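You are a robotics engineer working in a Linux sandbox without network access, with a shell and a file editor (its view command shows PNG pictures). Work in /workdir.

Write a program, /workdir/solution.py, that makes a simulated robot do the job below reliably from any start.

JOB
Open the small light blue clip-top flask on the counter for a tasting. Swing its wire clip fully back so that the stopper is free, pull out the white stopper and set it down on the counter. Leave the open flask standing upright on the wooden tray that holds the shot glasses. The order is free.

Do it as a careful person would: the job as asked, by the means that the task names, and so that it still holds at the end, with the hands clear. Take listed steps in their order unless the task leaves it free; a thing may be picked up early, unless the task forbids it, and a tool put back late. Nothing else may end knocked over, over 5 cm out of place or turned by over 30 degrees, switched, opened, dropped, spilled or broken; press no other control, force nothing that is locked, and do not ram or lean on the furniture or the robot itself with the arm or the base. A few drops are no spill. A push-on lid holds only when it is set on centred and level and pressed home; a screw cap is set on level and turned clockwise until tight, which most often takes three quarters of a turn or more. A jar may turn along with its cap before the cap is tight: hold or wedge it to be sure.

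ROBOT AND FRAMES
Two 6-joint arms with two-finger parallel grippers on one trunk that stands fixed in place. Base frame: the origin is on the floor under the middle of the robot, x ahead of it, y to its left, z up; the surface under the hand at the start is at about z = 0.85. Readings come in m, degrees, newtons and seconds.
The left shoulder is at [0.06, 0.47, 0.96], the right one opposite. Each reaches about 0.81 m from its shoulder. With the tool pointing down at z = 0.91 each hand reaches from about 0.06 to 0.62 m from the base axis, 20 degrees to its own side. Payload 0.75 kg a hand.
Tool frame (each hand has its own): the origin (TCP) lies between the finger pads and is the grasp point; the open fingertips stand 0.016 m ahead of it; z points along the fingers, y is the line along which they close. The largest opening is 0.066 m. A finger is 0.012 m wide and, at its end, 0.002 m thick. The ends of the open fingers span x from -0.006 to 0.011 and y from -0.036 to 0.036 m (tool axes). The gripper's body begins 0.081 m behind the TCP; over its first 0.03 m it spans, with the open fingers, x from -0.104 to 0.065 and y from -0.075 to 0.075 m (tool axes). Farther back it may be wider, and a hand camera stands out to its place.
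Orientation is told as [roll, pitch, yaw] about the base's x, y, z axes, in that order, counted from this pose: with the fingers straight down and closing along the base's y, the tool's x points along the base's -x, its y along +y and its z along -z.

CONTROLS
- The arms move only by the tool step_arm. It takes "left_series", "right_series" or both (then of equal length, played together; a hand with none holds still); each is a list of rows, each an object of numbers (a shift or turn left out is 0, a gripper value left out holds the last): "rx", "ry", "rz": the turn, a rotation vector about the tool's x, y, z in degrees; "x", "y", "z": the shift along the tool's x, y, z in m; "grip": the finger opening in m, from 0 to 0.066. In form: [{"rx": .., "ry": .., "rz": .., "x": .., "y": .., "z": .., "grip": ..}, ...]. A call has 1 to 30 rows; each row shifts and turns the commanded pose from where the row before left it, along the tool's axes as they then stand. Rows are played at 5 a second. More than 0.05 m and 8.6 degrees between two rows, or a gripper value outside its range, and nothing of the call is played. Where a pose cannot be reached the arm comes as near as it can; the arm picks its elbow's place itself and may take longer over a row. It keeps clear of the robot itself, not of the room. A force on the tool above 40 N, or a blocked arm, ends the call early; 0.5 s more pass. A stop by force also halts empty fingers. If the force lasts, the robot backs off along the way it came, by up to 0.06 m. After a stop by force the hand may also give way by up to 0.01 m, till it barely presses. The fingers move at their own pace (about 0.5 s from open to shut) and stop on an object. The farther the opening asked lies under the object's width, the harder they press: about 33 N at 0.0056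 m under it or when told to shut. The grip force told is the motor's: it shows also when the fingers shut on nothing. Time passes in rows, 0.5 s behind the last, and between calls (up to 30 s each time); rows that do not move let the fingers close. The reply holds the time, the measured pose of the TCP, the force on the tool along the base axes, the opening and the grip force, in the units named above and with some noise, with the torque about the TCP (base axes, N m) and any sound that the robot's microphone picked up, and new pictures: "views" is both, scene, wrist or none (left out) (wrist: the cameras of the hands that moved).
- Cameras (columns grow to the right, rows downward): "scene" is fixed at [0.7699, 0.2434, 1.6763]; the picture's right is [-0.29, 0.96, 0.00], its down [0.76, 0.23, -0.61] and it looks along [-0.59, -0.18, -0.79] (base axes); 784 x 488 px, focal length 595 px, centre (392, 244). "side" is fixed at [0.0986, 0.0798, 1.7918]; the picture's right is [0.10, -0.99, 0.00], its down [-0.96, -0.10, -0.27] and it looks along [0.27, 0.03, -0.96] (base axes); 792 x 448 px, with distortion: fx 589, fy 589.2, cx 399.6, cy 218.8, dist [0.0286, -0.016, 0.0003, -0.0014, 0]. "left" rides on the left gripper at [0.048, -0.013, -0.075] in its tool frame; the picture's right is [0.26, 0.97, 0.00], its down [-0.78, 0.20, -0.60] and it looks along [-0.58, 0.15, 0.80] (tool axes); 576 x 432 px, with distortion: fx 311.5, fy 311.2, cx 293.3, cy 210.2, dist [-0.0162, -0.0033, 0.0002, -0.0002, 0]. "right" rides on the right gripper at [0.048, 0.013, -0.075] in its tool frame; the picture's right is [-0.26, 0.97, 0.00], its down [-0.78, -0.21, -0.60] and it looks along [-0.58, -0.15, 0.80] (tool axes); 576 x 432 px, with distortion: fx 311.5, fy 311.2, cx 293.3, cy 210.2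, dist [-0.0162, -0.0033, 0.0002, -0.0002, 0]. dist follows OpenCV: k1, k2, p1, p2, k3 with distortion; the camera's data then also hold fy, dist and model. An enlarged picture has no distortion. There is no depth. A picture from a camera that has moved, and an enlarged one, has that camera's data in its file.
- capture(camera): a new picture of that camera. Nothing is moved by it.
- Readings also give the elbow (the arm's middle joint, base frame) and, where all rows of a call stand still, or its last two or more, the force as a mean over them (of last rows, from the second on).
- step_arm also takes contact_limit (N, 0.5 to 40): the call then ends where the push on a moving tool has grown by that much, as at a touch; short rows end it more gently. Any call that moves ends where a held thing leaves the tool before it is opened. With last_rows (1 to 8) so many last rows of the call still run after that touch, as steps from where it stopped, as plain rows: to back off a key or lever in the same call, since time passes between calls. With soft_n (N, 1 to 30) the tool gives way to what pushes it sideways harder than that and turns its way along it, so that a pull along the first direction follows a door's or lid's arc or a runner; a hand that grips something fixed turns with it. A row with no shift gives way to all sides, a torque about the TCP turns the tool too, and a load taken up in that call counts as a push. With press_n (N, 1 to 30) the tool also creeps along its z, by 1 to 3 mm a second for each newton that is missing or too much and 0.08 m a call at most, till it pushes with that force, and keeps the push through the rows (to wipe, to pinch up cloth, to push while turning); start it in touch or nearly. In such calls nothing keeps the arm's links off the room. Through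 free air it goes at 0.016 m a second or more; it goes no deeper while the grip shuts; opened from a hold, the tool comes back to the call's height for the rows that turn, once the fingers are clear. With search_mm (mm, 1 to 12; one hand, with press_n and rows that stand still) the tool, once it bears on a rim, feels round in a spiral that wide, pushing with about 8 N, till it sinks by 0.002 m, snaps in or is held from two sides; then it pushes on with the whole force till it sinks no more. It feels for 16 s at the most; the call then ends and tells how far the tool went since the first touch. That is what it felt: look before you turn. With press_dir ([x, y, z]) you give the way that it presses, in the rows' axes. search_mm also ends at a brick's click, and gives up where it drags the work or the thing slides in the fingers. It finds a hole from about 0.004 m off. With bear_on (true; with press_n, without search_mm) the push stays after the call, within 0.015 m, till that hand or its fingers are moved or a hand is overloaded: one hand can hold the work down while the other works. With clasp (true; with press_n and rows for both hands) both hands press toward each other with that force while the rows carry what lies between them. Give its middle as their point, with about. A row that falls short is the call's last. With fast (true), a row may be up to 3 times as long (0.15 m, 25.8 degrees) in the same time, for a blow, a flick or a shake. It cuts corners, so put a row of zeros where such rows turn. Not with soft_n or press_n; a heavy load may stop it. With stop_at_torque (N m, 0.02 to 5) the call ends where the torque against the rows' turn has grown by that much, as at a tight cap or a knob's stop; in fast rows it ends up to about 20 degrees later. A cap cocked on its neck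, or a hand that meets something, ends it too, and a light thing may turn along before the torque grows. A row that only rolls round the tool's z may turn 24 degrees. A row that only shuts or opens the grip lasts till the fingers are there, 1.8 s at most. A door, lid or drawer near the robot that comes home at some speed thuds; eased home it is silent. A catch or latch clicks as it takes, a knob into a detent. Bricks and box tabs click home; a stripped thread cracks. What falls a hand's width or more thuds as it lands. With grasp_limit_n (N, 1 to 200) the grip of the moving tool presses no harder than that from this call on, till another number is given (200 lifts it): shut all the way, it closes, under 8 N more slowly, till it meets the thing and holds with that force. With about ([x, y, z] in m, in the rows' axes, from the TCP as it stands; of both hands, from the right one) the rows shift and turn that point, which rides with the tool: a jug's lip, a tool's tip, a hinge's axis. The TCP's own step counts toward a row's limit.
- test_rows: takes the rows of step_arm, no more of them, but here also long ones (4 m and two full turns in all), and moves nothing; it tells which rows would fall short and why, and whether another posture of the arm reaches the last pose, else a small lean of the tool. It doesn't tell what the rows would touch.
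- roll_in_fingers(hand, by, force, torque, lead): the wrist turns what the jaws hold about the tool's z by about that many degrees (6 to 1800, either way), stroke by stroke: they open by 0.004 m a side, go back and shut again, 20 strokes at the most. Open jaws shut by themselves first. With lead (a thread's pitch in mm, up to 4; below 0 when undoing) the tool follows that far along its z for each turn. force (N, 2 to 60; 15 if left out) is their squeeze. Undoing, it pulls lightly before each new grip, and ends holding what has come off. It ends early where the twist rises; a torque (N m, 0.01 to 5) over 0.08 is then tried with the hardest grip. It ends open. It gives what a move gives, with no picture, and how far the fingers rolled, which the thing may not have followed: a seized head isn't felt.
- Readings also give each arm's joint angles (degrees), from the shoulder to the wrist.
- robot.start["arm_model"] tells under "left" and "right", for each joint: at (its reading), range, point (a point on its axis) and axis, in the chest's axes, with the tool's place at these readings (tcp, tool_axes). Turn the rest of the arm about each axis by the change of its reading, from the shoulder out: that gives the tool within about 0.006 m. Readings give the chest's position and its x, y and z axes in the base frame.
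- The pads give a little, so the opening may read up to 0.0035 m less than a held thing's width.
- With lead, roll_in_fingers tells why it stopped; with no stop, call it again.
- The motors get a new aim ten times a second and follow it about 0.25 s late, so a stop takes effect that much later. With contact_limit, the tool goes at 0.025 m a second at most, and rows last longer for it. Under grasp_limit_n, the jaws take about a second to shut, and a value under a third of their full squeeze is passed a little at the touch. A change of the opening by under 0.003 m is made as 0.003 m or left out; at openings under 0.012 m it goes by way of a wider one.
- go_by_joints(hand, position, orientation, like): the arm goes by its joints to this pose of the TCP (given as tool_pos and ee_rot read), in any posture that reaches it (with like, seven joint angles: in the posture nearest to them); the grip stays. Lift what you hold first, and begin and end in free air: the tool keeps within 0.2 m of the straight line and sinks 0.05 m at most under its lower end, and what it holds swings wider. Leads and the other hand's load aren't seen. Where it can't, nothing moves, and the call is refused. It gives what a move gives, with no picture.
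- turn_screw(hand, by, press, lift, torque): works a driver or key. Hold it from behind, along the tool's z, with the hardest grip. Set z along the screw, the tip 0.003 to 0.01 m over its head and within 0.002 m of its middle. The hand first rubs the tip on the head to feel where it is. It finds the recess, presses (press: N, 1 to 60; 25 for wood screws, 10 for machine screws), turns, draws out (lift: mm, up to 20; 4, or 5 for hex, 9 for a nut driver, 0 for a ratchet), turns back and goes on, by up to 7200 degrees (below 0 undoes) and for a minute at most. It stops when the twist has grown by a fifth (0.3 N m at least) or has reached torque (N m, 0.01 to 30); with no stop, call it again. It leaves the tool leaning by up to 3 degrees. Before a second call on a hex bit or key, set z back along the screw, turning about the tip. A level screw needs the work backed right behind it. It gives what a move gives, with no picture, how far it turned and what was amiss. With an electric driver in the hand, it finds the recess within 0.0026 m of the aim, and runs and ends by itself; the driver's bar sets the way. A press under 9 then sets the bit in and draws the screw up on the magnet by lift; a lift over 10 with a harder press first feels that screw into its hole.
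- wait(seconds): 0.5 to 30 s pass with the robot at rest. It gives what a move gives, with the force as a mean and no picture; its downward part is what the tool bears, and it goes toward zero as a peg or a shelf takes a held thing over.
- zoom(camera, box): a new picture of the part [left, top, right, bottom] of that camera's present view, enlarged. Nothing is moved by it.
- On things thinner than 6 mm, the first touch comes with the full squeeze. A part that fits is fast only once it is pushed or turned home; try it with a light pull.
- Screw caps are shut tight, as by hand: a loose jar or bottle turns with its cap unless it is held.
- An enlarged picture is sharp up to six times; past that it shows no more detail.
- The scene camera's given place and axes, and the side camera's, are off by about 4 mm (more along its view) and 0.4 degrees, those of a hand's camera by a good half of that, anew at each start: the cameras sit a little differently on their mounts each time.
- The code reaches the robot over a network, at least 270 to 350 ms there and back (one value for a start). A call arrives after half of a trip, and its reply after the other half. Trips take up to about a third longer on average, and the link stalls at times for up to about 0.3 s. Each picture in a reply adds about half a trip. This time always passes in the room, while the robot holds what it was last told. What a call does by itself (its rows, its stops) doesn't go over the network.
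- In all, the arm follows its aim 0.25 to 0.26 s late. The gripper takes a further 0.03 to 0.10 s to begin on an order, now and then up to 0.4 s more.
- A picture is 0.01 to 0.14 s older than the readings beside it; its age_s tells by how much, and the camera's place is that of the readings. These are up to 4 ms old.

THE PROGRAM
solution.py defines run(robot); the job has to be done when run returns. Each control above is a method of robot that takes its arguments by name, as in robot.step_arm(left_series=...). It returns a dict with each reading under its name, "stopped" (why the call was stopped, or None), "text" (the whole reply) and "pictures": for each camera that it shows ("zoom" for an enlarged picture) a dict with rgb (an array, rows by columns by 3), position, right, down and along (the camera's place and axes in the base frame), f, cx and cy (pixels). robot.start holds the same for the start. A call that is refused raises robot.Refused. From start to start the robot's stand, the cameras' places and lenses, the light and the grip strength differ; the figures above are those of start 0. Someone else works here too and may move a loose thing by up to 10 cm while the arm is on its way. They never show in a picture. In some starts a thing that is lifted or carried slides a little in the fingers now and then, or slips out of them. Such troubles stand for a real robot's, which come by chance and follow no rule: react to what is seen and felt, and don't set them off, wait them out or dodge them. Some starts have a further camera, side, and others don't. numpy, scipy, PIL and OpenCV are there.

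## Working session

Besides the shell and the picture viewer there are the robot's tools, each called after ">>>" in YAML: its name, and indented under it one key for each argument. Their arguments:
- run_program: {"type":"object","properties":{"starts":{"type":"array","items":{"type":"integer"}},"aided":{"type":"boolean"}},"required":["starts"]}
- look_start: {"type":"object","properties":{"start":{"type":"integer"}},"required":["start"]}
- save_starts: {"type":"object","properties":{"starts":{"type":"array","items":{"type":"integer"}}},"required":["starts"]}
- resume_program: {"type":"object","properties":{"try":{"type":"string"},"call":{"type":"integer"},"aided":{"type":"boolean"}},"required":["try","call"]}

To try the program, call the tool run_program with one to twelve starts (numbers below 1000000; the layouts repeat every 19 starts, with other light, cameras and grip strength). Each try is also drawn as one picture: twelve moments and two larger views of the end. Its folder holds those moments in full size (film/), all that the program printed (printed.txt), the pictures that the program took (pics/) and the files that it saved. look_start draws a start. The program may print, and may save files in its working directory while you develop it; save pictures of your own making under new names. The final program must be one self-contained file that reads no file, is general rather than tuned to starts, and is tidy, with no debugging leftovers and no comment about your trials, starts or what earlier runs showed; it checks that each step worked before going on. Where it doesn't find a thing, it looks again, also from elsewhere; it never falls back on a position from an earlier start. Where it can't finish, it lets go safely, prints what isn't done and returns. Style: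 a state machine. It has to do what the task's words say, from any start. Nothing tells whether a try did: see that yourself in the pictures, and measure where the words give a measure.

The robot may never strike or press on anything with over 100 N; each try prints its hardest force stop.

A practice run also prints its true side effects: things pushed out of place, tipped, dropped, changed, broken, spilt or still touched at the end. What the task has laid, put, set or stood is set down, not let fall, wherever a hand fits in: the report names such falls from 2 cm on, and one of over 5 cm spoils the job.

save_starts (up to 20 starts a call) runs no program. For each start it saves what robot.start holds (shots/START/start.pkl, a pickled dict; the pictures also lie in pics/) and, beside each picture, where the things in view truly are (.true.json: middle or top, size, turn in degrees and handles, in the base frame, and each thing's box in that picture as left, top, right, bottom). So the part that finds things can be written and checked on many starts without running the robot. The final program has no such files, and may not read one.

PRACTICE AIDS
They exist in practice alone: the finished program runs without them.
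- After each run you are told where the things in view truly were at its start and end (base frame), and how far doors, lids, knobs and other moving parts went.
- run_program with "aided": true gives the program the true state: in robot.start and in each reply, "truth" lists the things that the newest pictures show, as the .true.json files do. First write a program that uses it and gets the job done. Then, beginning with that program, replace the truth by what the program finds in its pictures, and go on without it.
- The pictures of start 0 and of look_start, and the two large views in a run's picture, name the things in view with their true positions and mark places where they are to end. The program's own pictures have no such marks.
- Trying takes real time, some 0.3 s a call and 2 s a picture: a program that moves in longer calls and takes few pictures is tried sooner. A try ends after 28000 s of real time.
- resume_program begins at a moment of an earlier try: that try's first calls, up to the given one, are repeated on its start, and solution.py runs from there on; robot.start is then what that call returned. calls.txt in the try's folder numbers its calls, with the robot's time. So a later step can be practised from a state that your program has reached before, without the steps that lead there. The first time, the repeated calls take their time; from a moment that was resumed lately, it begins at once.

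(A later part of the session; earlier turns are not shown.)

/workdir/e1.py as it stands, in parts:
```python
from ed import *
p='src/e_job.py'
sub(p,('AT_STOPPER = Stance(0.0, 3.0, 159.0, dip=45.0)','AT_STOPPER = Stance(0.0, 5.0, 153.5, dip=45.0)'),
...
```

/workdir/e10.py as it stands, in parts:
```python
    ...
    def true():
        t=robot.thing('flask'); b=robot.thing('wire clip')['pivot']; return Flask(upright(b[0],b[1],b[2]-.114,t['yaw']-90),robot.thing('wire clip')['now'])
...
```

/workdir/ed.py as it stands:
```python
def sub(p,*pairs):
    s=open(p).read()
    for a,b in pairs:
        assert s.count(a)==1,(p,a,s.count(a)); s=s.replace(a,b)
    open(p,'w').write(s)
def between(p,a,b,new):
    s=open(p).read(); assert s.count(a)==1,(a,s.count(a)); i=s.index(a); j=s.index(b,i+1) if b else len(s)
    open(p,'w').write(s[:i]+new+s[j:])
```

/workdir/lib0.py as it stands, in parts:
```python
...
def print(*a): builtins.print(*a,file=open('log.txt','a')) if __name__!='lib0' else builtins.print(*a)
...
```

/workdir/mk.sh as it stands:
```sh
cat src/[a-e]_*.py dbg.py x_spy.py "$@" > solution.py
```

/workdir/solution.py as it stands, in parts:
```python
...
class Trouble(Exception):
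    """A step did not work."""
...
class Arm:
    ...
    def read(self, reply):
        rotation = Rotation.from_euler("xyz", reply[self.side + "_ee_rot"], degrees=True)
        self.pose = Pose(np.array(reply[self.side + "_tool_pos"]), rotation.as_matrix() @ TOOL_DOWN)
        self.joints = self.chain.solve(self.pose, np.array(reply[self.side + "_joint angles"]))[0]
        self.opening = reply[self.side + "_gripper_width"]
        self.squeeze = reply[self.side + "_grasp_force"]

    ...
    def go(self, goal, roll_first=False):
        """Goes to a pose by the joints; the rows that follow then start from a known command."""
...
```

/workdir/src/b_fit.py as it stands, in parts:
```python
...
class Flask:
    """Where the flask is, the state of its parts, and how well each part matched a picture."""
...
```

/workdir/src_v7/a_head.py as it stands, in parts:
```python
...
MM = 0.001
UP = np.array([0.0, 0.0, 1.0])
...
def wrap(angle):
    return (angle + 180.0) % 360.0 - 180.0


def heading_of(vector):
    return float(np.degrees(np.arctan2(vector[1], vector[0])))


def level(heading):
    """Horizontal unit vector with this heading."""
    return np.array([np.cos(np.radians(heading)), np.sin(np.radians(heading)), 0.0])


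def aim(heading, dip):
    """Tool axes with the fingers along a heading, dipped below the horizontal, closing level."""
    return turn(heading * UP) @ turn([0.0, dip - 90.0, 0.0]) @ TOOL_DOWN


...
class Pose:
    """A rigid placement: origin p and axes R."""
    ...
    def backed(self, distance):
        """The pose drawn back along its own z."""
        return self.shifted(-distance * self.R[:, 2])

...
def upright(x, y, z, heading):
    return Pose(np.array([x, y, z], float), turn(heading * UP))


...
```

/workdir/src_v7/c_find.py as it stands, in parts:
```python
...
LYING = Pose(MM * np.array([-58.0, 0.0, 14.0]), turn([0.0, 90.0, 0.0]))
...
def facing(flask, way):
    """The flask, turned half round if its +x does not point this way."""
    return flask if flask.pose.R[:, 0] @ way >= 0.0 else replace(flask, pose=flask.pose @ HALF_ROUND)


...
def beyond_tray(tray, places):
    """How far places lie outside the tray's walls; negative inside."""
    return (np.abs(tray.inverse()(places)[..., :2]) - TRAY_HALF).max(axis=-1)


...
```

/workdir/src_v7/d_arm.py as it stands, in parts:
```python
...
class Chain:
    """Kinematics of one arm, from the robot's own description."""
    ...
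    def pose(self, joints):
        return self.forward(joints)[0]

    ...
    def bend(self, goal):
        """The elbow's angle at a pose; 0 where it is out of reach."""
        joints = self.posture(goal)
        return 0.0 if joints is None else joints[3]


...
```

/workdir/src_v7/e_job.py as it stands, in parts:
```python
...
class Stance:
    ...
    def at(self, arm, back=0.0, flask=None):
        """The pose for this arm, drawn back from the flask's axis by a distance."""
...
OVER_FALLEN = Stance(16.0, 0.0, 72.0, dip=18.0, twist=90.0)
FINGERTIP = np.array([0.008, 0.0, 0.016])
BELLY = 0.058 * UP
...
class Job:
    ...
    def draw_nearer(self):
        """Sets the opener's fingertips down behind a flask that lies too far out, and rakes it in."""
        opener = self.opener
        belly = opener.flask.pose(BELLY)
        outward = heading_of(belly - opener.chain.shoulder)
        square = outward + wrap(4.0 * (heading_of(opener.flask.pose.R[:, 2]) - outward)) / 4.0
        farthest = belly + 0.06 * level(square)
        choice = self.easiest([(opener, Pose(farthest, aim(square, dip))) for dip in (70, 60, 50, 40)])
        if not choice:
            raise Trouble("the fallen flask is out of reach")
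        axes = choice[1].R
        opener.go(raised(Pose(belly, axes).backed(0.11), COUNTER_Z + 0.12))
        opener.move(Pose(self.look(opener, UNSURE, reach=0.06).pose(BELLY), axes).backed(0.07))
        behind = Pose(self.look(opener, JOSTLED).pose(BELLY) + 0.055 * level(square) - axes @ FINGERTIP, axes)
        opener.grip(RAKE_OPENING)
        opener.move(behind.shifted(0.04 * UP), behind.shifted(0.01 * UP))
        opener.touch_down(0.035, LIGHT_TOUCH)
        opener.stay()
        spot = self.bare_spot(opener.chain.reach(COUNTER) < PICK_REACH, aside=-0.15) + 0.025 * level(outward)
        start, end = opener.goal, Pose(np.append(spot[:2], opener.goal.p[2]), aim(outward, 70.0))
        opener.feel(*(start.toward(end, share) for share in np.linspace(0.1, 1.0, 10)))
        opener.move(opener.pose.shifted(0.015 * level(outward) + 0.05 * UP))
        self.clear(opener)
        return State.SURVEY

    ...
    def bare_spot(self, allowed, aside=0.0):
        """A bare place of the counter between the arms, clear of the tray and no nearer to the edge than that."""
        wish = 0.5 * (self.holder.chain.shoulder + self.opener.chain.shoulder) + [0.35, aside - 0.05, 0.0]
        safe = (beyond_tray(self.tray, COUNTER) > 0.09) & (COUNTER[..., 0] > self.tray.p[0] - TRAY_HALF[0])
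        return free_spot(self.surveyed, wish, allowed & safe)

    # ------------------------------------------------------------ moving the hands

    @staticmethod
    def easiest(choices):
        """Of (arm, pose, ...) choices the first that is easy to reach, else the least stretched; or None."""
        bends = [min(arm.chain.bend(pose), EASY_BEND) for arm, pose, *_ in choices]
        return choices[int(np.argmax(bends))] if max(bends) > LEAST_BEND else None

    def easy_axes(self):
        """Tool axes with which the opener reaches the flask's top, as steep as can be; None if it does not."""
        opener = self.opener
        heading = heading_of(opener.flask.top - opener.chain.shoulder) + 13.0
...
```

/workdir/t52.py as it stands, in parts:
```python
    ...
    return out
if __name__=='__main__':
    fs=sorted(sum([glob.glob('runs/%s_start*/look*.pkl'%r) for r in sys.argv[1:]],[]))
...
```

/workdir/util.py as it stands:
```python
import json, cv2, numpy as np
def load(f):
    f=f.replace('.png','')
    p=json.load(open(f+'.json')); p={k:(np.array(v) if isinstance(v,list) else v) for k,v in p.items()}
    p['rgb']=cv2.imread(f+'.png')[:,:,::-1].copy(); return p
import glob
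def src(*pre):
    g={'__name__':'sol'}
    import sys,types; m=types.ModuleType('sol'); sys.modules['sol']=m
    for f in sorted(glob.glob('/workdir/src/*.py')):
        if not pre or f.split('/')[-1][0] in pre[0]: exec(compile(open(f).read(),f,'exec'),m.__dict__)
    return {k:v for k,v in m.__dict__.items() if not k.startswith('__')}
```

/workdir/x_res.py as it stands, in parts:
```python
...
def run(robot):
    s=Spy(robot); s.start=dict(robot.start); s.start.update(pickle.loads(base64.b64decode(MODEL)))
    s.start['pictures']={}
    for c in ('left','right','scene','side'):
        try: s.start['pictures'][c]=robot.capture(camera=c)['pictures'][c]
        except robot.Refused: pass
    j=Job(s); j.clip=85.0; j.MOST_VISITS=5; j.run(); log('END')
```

View /workdir/tmp/m.png

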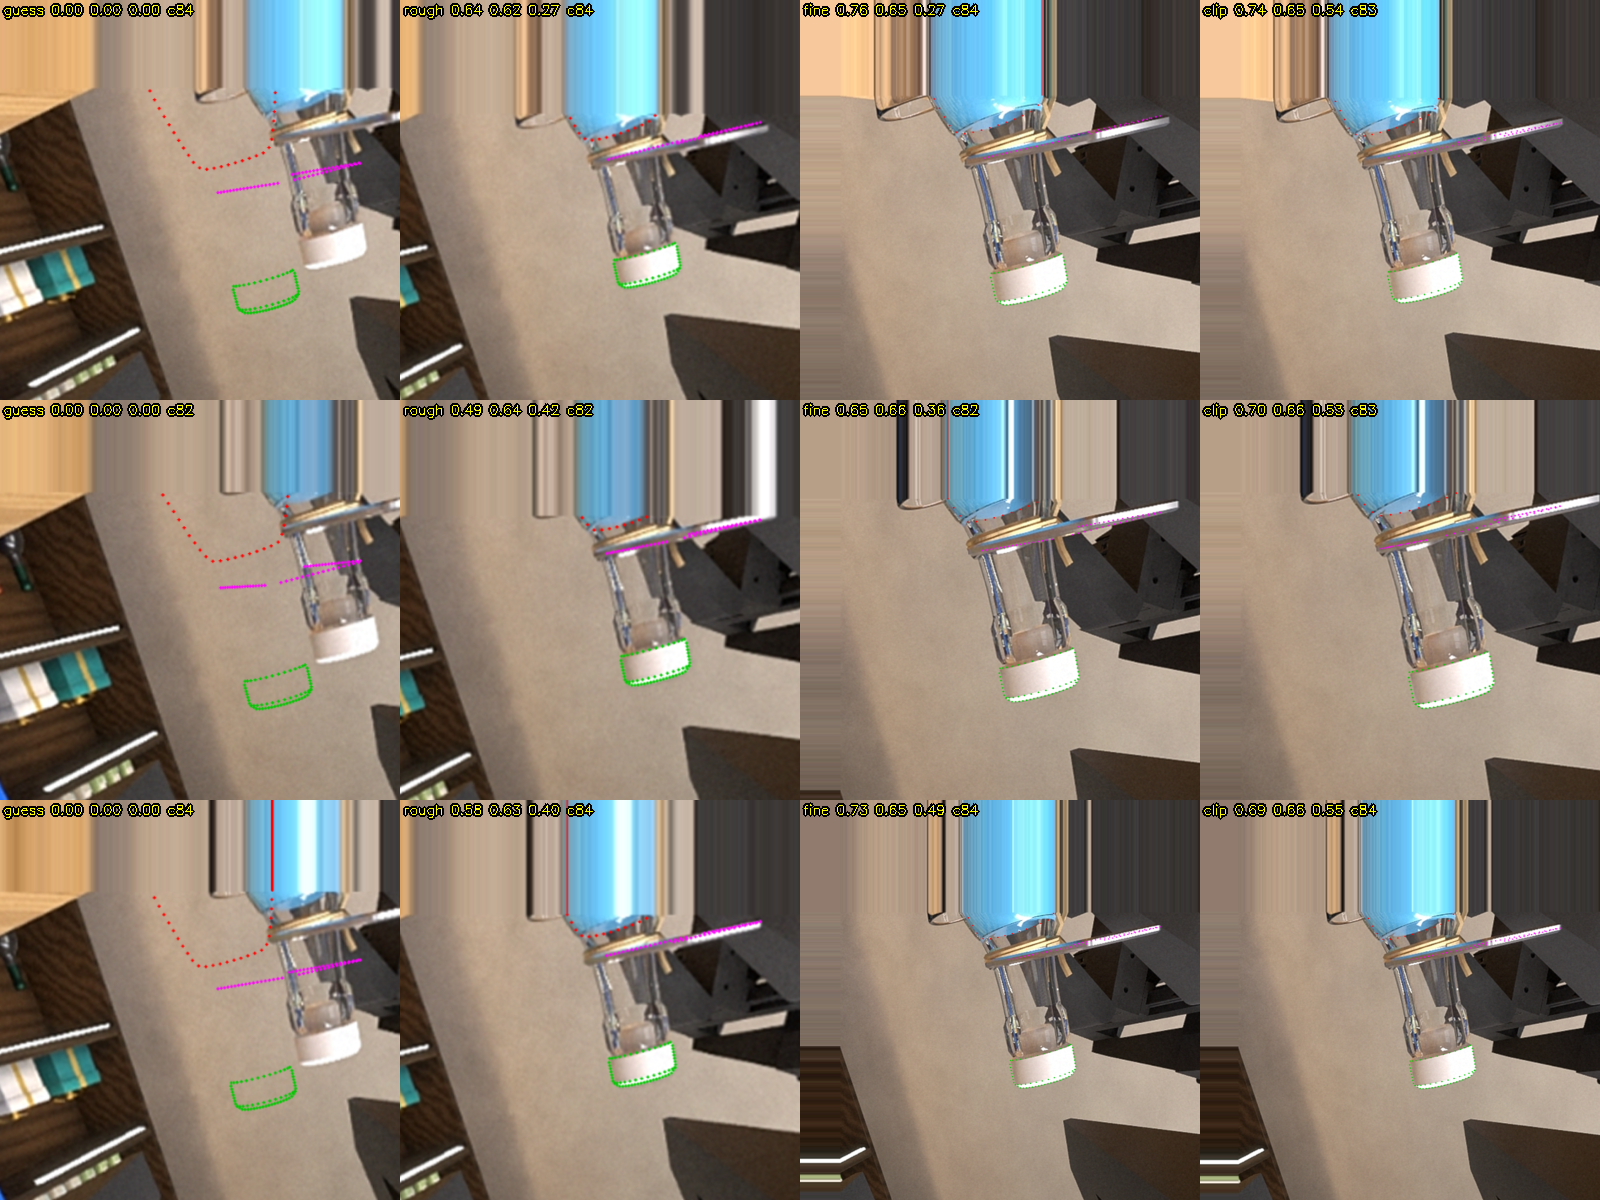

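```bash
cd /workdir && cat t46.py; cat t40.py | head -40; cat runs/050_start80/calls.txt | sed -n 1,200p | cut -c1-150 | awk 'NR%1==0' | sed -n 100,170p | cut -c1-120 | head -5
```

```text
from util import *; globals().update(src()); import types,pickle
st=pickle.load(open('shots/0/start.pkl','rb'))
arms=[types.SimpleNamespace(chain=Chain(st,s),side=s) for s in ('left','right')]
f=facing(Flask(upright(.526,.029,.85,-20)@LYING),UP); belly=f.pose(BELLY); print(belly,f.pose.p)
for a in arms:
    a.flask=f; out=heading_of(belly-a.chain.shoulder); print(a.side,'r %.3f'%a.chain.reach(belly),'heading %.0f'%out)
    for z in (55,35): print('  pick z',z,[(d,round(a.chain.bend(replace(OVER_FALLEN,z=z,dip=d).at(a)))) for d in (0,-12,-24,-36,-48)])
    sq=out+wrap(4*(heading_of(f.pose.R[:,2])-out))/4
    for nm,h in (('square',sq),('radial',out)):
        for b in (.06,.035,.0): print('  rake',nm,'%.0f'%h,b,[(d,round(a.chain.bend(Pose(belly+b*level(h),aim(h,d))))) for d in (60,50,45,40,36)])
from util import *; globals().update(src()); import pickle,types
st=pickle.load(open('shots/0/start.pkl','rb'))
c=Chain(st,'right')
print('dip  r: bend at z=.875')
for dip in (108,100,90,80,70,60,50,45,38):
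    print(dip,' '.join('%.2f:%.0f'%(r,c.bend(Pose(c.shoulder*[1,1,0]+r*level(40)+.875*UP,aim(40,dip)))) for r in np.arange(.42,.76,.03)))
100 147.1 s step_arm
101 148.3 s step_arm
102 149.6 s step_arm
103 149.9 s capture
104 150.9 s zoom
```

```bash
cd /workdir && cat > t53.py <<'EOF'
from util import *; globals().update(src()); import types,pickle,multiprocessing as mp
st=pickle.load(open('shots/0/start.pkl','rb'))
arms=[types.SimpleNamespace(chain=Chain(st,s),side=s) for s in ('left','right')]
def one(a):
    x,y,h=a
    f=facing(Flask(upright(x,y,.85,h)@LYING),UP); belly=f.pose(BELLY)
    for a in arms: a.flask=f
    best=lambda it:max((round(b),n) for b,n in it)
    n=best((a.chain.bend(OVER_FALLEN.at(a).backed(.05)),a.side[0]) for a in arms)
    if n[0]>47: return 'N'
    o=arms[1]; out=heading_of(belly-o.chain.shoulder); sq=out+wrap(4*(heading_of(f.pose.R[:,2])-out))/4
    r=best((o.chain.bend(Pose(belly+.06*level(sq),aim(sq,d))),d) for d in (70,60,50,40))
    m=best((a.chain.bend(replace(OVER_FALLEN,dip=d).at(a)),(a.side[0],d)) for a in arms for d in (30,42))
    l=best((a.chain.bend(replace(OVER_FALLEN,z=55,dip=d).at(a)),(a.side[0],d)) for a in arms for d in (0,-12,-24,-36))
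    l2=best((a.chain.bend(replace(OVER_FALLEN,z=45,dip=d).at(a)),(a.side[0],d)) for a in arms for d in (-48,))
    return ('r' if r[0]>47 else '')+(m[1][0].upper() if m[0]>47 else '')+('<' if l[0]>47 and l[1][0]=='l' else '>' if l[0]>47 else '')+('+' if l2[0]>47 and l[0]<=47 else '') or '.'
if __name__=='__main__':
    H=list(range(-180,180,30)); P=[(x,y) for x in (.42,.47,.52,.55,.58) for y in (-.12,-.06,-.01,.04)]
    R=mp.Pool(2).map(one,[(x,y,h) for x,y in P for h in H],4)
    print(' '*12,*['%4d'%h for h in H])
    for i,p in enumerate(P): print('%.2f %+.2f  '%p,*['%4s'%s for s in R[i*12:i*12+12]])
EOF
time python3 t53.py
```

```text
             -180 -150 -120  -90  -60  -30    0   30   60   90  120  150
0.42 -0.12      N    N    N    N    N    N   r>   r>   r>  rL>    N    N
0.42 -0.06      N    N    N    N    N   r>   r>   r>   r>  rL>    N    N
0.42 -0.01      N    N    N    N  rR<   r<   r>   r>  rL>    N    N    N
0.42 +0.04      N    N    N    N   r<   r<   r<   r>    N    N    N    N
0.47 -0.12      N    N    N    N    N   r>   r>   r>   r>   r>  rL>    N
0.47 -0.06      N    N    N    N  rR<   r>   r>   r>   r>  rL>  rL>   rL
0.47 -0.01     rR    N    N    N   r<   r<   r>   r>   r>  rL>    N    N
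0.47 +0.04      N   rR  rR+   R<   r<   r<    <   r>  rL>    N    N    N
0.52 -0.12      N    N    N    N    r   r>   r>   r>   r>   r>    r    N
0.52 -0.06      N    N    N   rR   r+   r+   r>   r>   r>   r>   rL   rL
0.52 -0.01      R   rR   rR   R+   r<   r<    +   r>   r>   L+   rL   rL
0.52 +0.04      L    R    R    <    <    <    <    +    >    L    N    N
0.55 -0.12      N    N    N   rR    r   r>   r>   r>   r>   r>    r   rR
0.55 -0.06     rR    N   rR   rR   r+   r+   r>   r>   r>   r>    r    r
0.55 -0.01      .    R    R    .    +    +    +    >    >    .    L    L
0.55 +0.04      L    R    R    +    <    <    <    +    +    L    L    L
0.58 -0.12      N    N    N   rR    r    r   r>   r>   r>   r>    r    r
0.58 -0.06      R   rR    R    .    r    .    +   r>    >    .    r    .
0.58 -0.01      .    R    R    .    +    +    .    +    +    .    L    L
0.58 +0.04      L    .    .    .    <    <    +    +    .    .    L    L
real	0m40.073s
user	1m17.966s
sys	0m0.096s
```

```bash
cd /workdir && cat > t54.py <<'EOF'
from util import *; globals().update(src()); import types,pickle,multiprocessing as mp
st=pickle.load(open('shots/0/start.pkl','rb'))
arms=[types.SimpleNamespace(chain=Chain(st,s),side=s) for s in ('left','right')]
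tray=upright(.53,.25,.85,0)
HP=MM*np.array([[65,y,-81] for y in (-75,0,75)])
def ok(p):
    q=p(HP); return np.all((beyond_tray(tray,q)>0)|(q[:,2]>.85+.062+.012))
def one(a):
    x,y,h=a
    f=facing(Flask(upright(x,y,.85,h)@LYING),UP); belly=f.pose(BELLY)
    if beyond_tray(tray,f.pose(np.outer([0,.06,.15],UP))).min()<.01: return ' '
    for a in arms: a.flask=f
    best=lambda it:max([(round(b),n) for b,n in it] or [(0,0)])
    n=best((a.chain.bend(OVER_FALLEN.at(a).backed(.05)),a.side[0]) for a in arms)
    if n[0]>47: return 'N'
    o=arms[1]; out=heading_of(belly-o.chain.shoulder); sq=out+wrap(4*(heading_of(f.pose.R[:,2])-out))/4
    r=best((o.chain.bend(Pose(belly+.06*level(sq),aim(sq,d))),d) for d in (70,60,50,40))
    if r[0]>47: return 'r'
    q=best((o.chain.bend(Pose(belly+.05*level(out),aim(out,d))),d) for d in (40,36))
    S=[replace(OVER_FALLEN,z=55,dip=d) for d in (0,-12,-24,-36,-48)]
    F=[replace(OVER_FALLEN,z=65,twist=-90,dip=180-d) for d in (12,24,36,48)]
    l=best((a.chain.bend(s.at(a)),a.side[0]) for a in arms for s in S if ok(s.at(a)))
    l2=best((a.chain.bend(s.at(a)),a.side[0]) for a in arms for s in F if ok(s.at(a)))
    return ('q' if q[0]>47 else '')+(l[1] .upper() if l[0]>47 else '')+('f'+l2[1] if l2[0]>47 else '') or '.'
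if __name__=='__main__':
    H=list(range(-180,180,30)); P=[(x,y) for x in (.47,.52,.55,.58) for y in (-.06,-.01,.04)]
    R=mp.Pool(2).map(one,[(x,y,h) for x,y in P for h in H],4)
    print(' '*12,*['%4d'%h for h in H])
    for i,p in enumerate(P): print('%.2f %+.2f  '%p,*['%4s'%s for s in R[i*12:i*12+12]])
EOF
time python3 t54.py; python3 - <<'EOF'
import json,glob
for s in range(19):
    fs=glob.glob('/workdir/shots/%d/pics/*scene*.true.json'%s)
    if not fs: continue
    t=json.load(open(fs[0])); t=t if isinstance(t,list) else t.get('things',t)
    print(s,[(a['name'][:12],[round(v,2) for v in a.get('centre',a.get('top',[]))],a.get('yaw')) for a in t if 'flask' in a['name'][-6:] or 'tray' in a['name']])
EOF
```

```text
             -180 -150 -120  -90  -60  -30    0   30   60   90  120  150
0.47 -0.06      N    N    N    N    r    r    r    r    r    r    r    r
0.47 -0.01      r    N    N    N    r    r    r    r    r         N    N
0.47 +0.04      N    r                   r   qL                        N
0.52 -0.06      N    N    N    r    r    r    r    r    r    r    r    r
0.52 -0.01    qfr    r    r  qfr    r    r   qR    r    r         r    r
0.52 +0.04    qfl  qfr                  qL   qL                         
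0.55 -0.06      r    N    r    r    r    r    r    r    r    r    r    r
0.55 -0.01    qfr  qfr  qfr    q    q    q   qR   qR   qR         q    q
0.55 +0.04      .   fr                   .    .                         
0.58 -0.06    qfr    r  qfr    q    r    q   qR    r   qR    q    r    q
0.58 -0.01      .   fr   fr    .    .    .    .    R    R         .    .
0.58 +0.04      .    .                   .    .    .                    
0 [('blue clip to', [0.39, -0.06, 0.92], -90.0), ('wooden tray', [0.43, 0.2, 0.88], -90.0)]
1 [('blue clip to', [0.49, -0.01, 0.92], -90.0), ('wooden tray', [0.53, 0.25, 0.88], -90.0)]
2 [('blue clip to', [0.44, -0.06, 0.92], -90.0), ('wooden tray', [0.48, 0.2, 0.88], -90.0)]
3 [('blue clip to', [0.39, -0.06, 0.92], -90.0), ('wooden tray', [0.43, 0.2, 0.88], -90.0)]
4 [('blue clip to', [0.49, -0.01, 0.92], -90.0), ('wooden tray', [0.53, 0.25, 0.88], -90.0)]
5 [('blue clip to', [0.44, -0.06, 0.92], -90.0), ('wooden tray', [0.48, 0.2, 0.88], -90.0)]
6 [('blue clip to', [0.39, -0.06, 0.92], -90.0), ('wooden tray', [0.43, 0.2, 0.88], -90.0)]
7 [('blue clip to', [0.49, -0.01, 0.92], -90.0), ('wooden tray', [0.53, 0.25, 0.88], -90.0)]
8 [('blue clip to', [0.44, -0.06, 0.92], -90.0), ('wooden tray', [0.48, 0.2, 0.88], -90.0)]
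9 [('blue clip to', [0.49, -0.01, 0.92], -90.0), ('wooden tray', [0.53, 0.25, 0.88], -90.0)]
10 [('blue clip to', [0.44, -0.06, 0.92], -90.0), ('wooden tray', [0.48, 0.2, 0.88], -90.0)]
11 [('blue clip to', [0.44, -0.06, 0.92], -90.0), ('wooden tray', [0.48, 0.2, 0.88], -90.0)]
12 [('blue clip to', [0.44, -0.06, 0.92], -90.0), ('wooden tray', [0.48, 0.2, 0.88], -90.0)]
13 [('blue clip to', [0.44, -0.06, 0.92], -90.0), ('wooden tray', [0.48, 0.2, 0.88], -90.0)]
14 [('blue clip to', [0.44, -0.06, 0.92], -90.0), ('wooden tray', [0.48, 0.2, 0.88], -90.0)]
15 [('blue clip to', [0.44, -0.06, 0.92], -90.0), ('wooden tray', [0.48, 0.2, 0.88], -90.0)]
16 [('blue clip to', [0.44, -0.06, 0.92], -90.0), ('wooden tray', [0.48, 0.2, 0.88], -90.0)]
17 [('blue clip to', [0.44, -0.06, 0.92], -90.0), ('wooden tray', [0.48, 0.2, 0.88], -90.0)]
18 [('blue clip to', [0.44, -0.06, 0.92], -90.0), ('wooden tray', [0.48, 0.2, 0.88], -90.0)]
real	0m13.078s
user	0m25.261s
sys	0m0.044s
```

```bash
cd /workdir && diff <(cat src_v7/b_fit.py) src/b_fit.py; cat > e21.py <<'EOF'
from ed import sub
sub('src/e_job.py',
('''        outward = heading_of(belly - opener.chain.shoulder)
        square = outward + wrap(4.0 * (heading_of(opener.flask.pose.R[:, 2]) - outward)) / 4.0
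        farthest = belly + 0.06 * level(square)
        choice = self.easiest([(opener, Pose(farthest, aim(square, dip))) for dip in (70, 60, 50, 40)])
        if not choice:
            raise Trouble("the fallen flask is out of reach")
        axes = choice[1].R
        opener.go(''','''        outward = heading_of(belly - opener.chain.shoulder)
        axes = self.rake_axes(belly, outward)
        ahead = level(heading_of(axes[:, 2]))
        opener.go('''),
('''.pose(BELLY) + 0.055 * level(square) - axes @ FINGERTIP, axes)''','''.pose(BELLY) + 0.055 * ahead - axes @ FINGERTIP, axes)'''),
('''    @staticmethod
    def travel(arm, goal):''','''    def rake_axes(self, belly, outward):
        """Tool axes with which the opener reaches behind the fallen flask: square to it, or else straight out."""
        opener = self.opener
        square = outward + wrap(4.0 * (heading_of(opener.flask.pose.R[:, 2]) - outward)) / 4.0
        for heading, beyond, dips in ((square, 0.06, (70, 60, 50, 40)), (outward, 0.048, (50, 40, 36))):
            choice = self.easiest([(opener, Pose(belly + beyond * level(heading), aim(heading, dip))) for dip in dips])
            if choice:
                return choice[1].R
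        raise Trouble("the fallen flask is out of reach")

    @staticmethod
    def travel(arm, goal):'''))
EOF
python3 e21.py; sed 's/j.clip=85.0/j.clip=85.0/' x_res.py > tmp/x_res2.py; sh mk.sh tmp/x_res2.py tmp/model.py; python3 -c "import ast;ast.parse(open('solution.py').read())"; sed -n 150,162p runs/050_start80/calls.txt | cut -c1-120; grep -n "rake_axes" src/e_job.py
```

```text
214c214
<     """The flask with the mean evidence that the views give for each part."""
---
>     """The flask with the mean evidence that the views give for each part; the body may be partly out of view."""
222c222
<             found.append(evidence.max(axis=1)[view.shows(view.project(places))])
---
>             found.append(evidence.max(axis=1)[view.shows(view.project(places)) | (part != BODY)])
297a298,301
>     steps = 16.0 * MM * np.arange(-5, 6)
>     shifts = (view.camera.R @ [right, down, 0.0] for right in steps for down in steps)
>     fits += [fit_flask([view], replace(guess, pose=guess.pose.shifted(shift)), spread)
>              for shift in shifts if 0.0 < norm(shift) < 0.75 * reach]
150 220.1 s step_arm
151 221.5 s step_arm
152 222.6 s go_by_joints
153 224.2 s step_arm
154 226.7 s step_arm
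155 228.5 s go_by_joints
156 229.5 s go_by_joints
157 230.6 s go_by_joints
158 230.9 s capture
159 231.5 s capture
160 234.0 s zoom
161 237.3 s zoom
162 241.3 s step_arm
345:        axes = self.rake_axes(belly, outward)
503:    def rake_axes(self, belly, outward):
```

>>> resume_program:
  try: "050_start80"
  call: 155
  aided: true

```text
start 80: the program ran to its end; ended at 776 s after 353 calls; force stops 0; side effects: flask blue tipped; picture: runs/052_start80/film.png
truly, at the start (base frame, m): wire clip middle [0.49, -0.01, 0.988], turned to 0.0 degrees (shut 0.0, open 85.0); blue clip top flask middle [0.486, -0.01, 0.92], turned -90.0 degrees; wooden tray middle [0.53, 0.25, 0.881], turned -90.0 degrees; bottle stopper middle [0.49, -0.01, 0.991], turned -90.0 degrees; shot glass middle [0.49, 0.36, 0.889], turned -90.0 degrees; shot glass middle [0.59, 0.36, 0.889], turned -90.0 degrees
truly, at the end (base frame, m): wire clip middle [0.569, -0.112, 0.866], turned to 36.1 degrees (shut 0.0, open 85.0); blue clip top flask middle [0.517, -0.075, 0.871], turned 49.0 degrees; wooden tray middle [0.535, 0.262, 0.881], turned -88.0 degrees; shot glass middle [0.491, 0.37, 0.889], turned -88.0 degrees; bottle stopper middle [0.567, -0.126, 0.875], turned 49.0 degrees; shot glass middle [0.591, 0.373, 0.889], turned -88.0 degrees; certificate card middle [0.63, -0.31, 0.85], its own corners [[0.599, -0.243, 0.85], [0.586, -0.369, 0.85], [0.661, -0.377, 0.85], [0.674, -0.251, 0.85]], 100% lying open
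truly, parts that move: wire clip turns from 0 (shut) to 85 (open) degrees: 0 at the start, 0 to 85 on the way, 36.1 at the end; top base unit drawer slides from 0 (shut) to 475 (open) mm: 0 at the start, 0 to 0 on the way, 0 at the end; second base unit drawer slides from 0 (shut) to 475 (open) mm: 0 at the start, 0 to 0 on the way, 0 at the end; third base unit drawer slides from 0 (shut) to 475 (open) mm: 0 at the start, 0 to 0 on the way, 0 at the end
Not finished (the flask is not to be seen): the stopper is not out; the stopper is not seen on the counter; the open flask is not left standing on the tray
```

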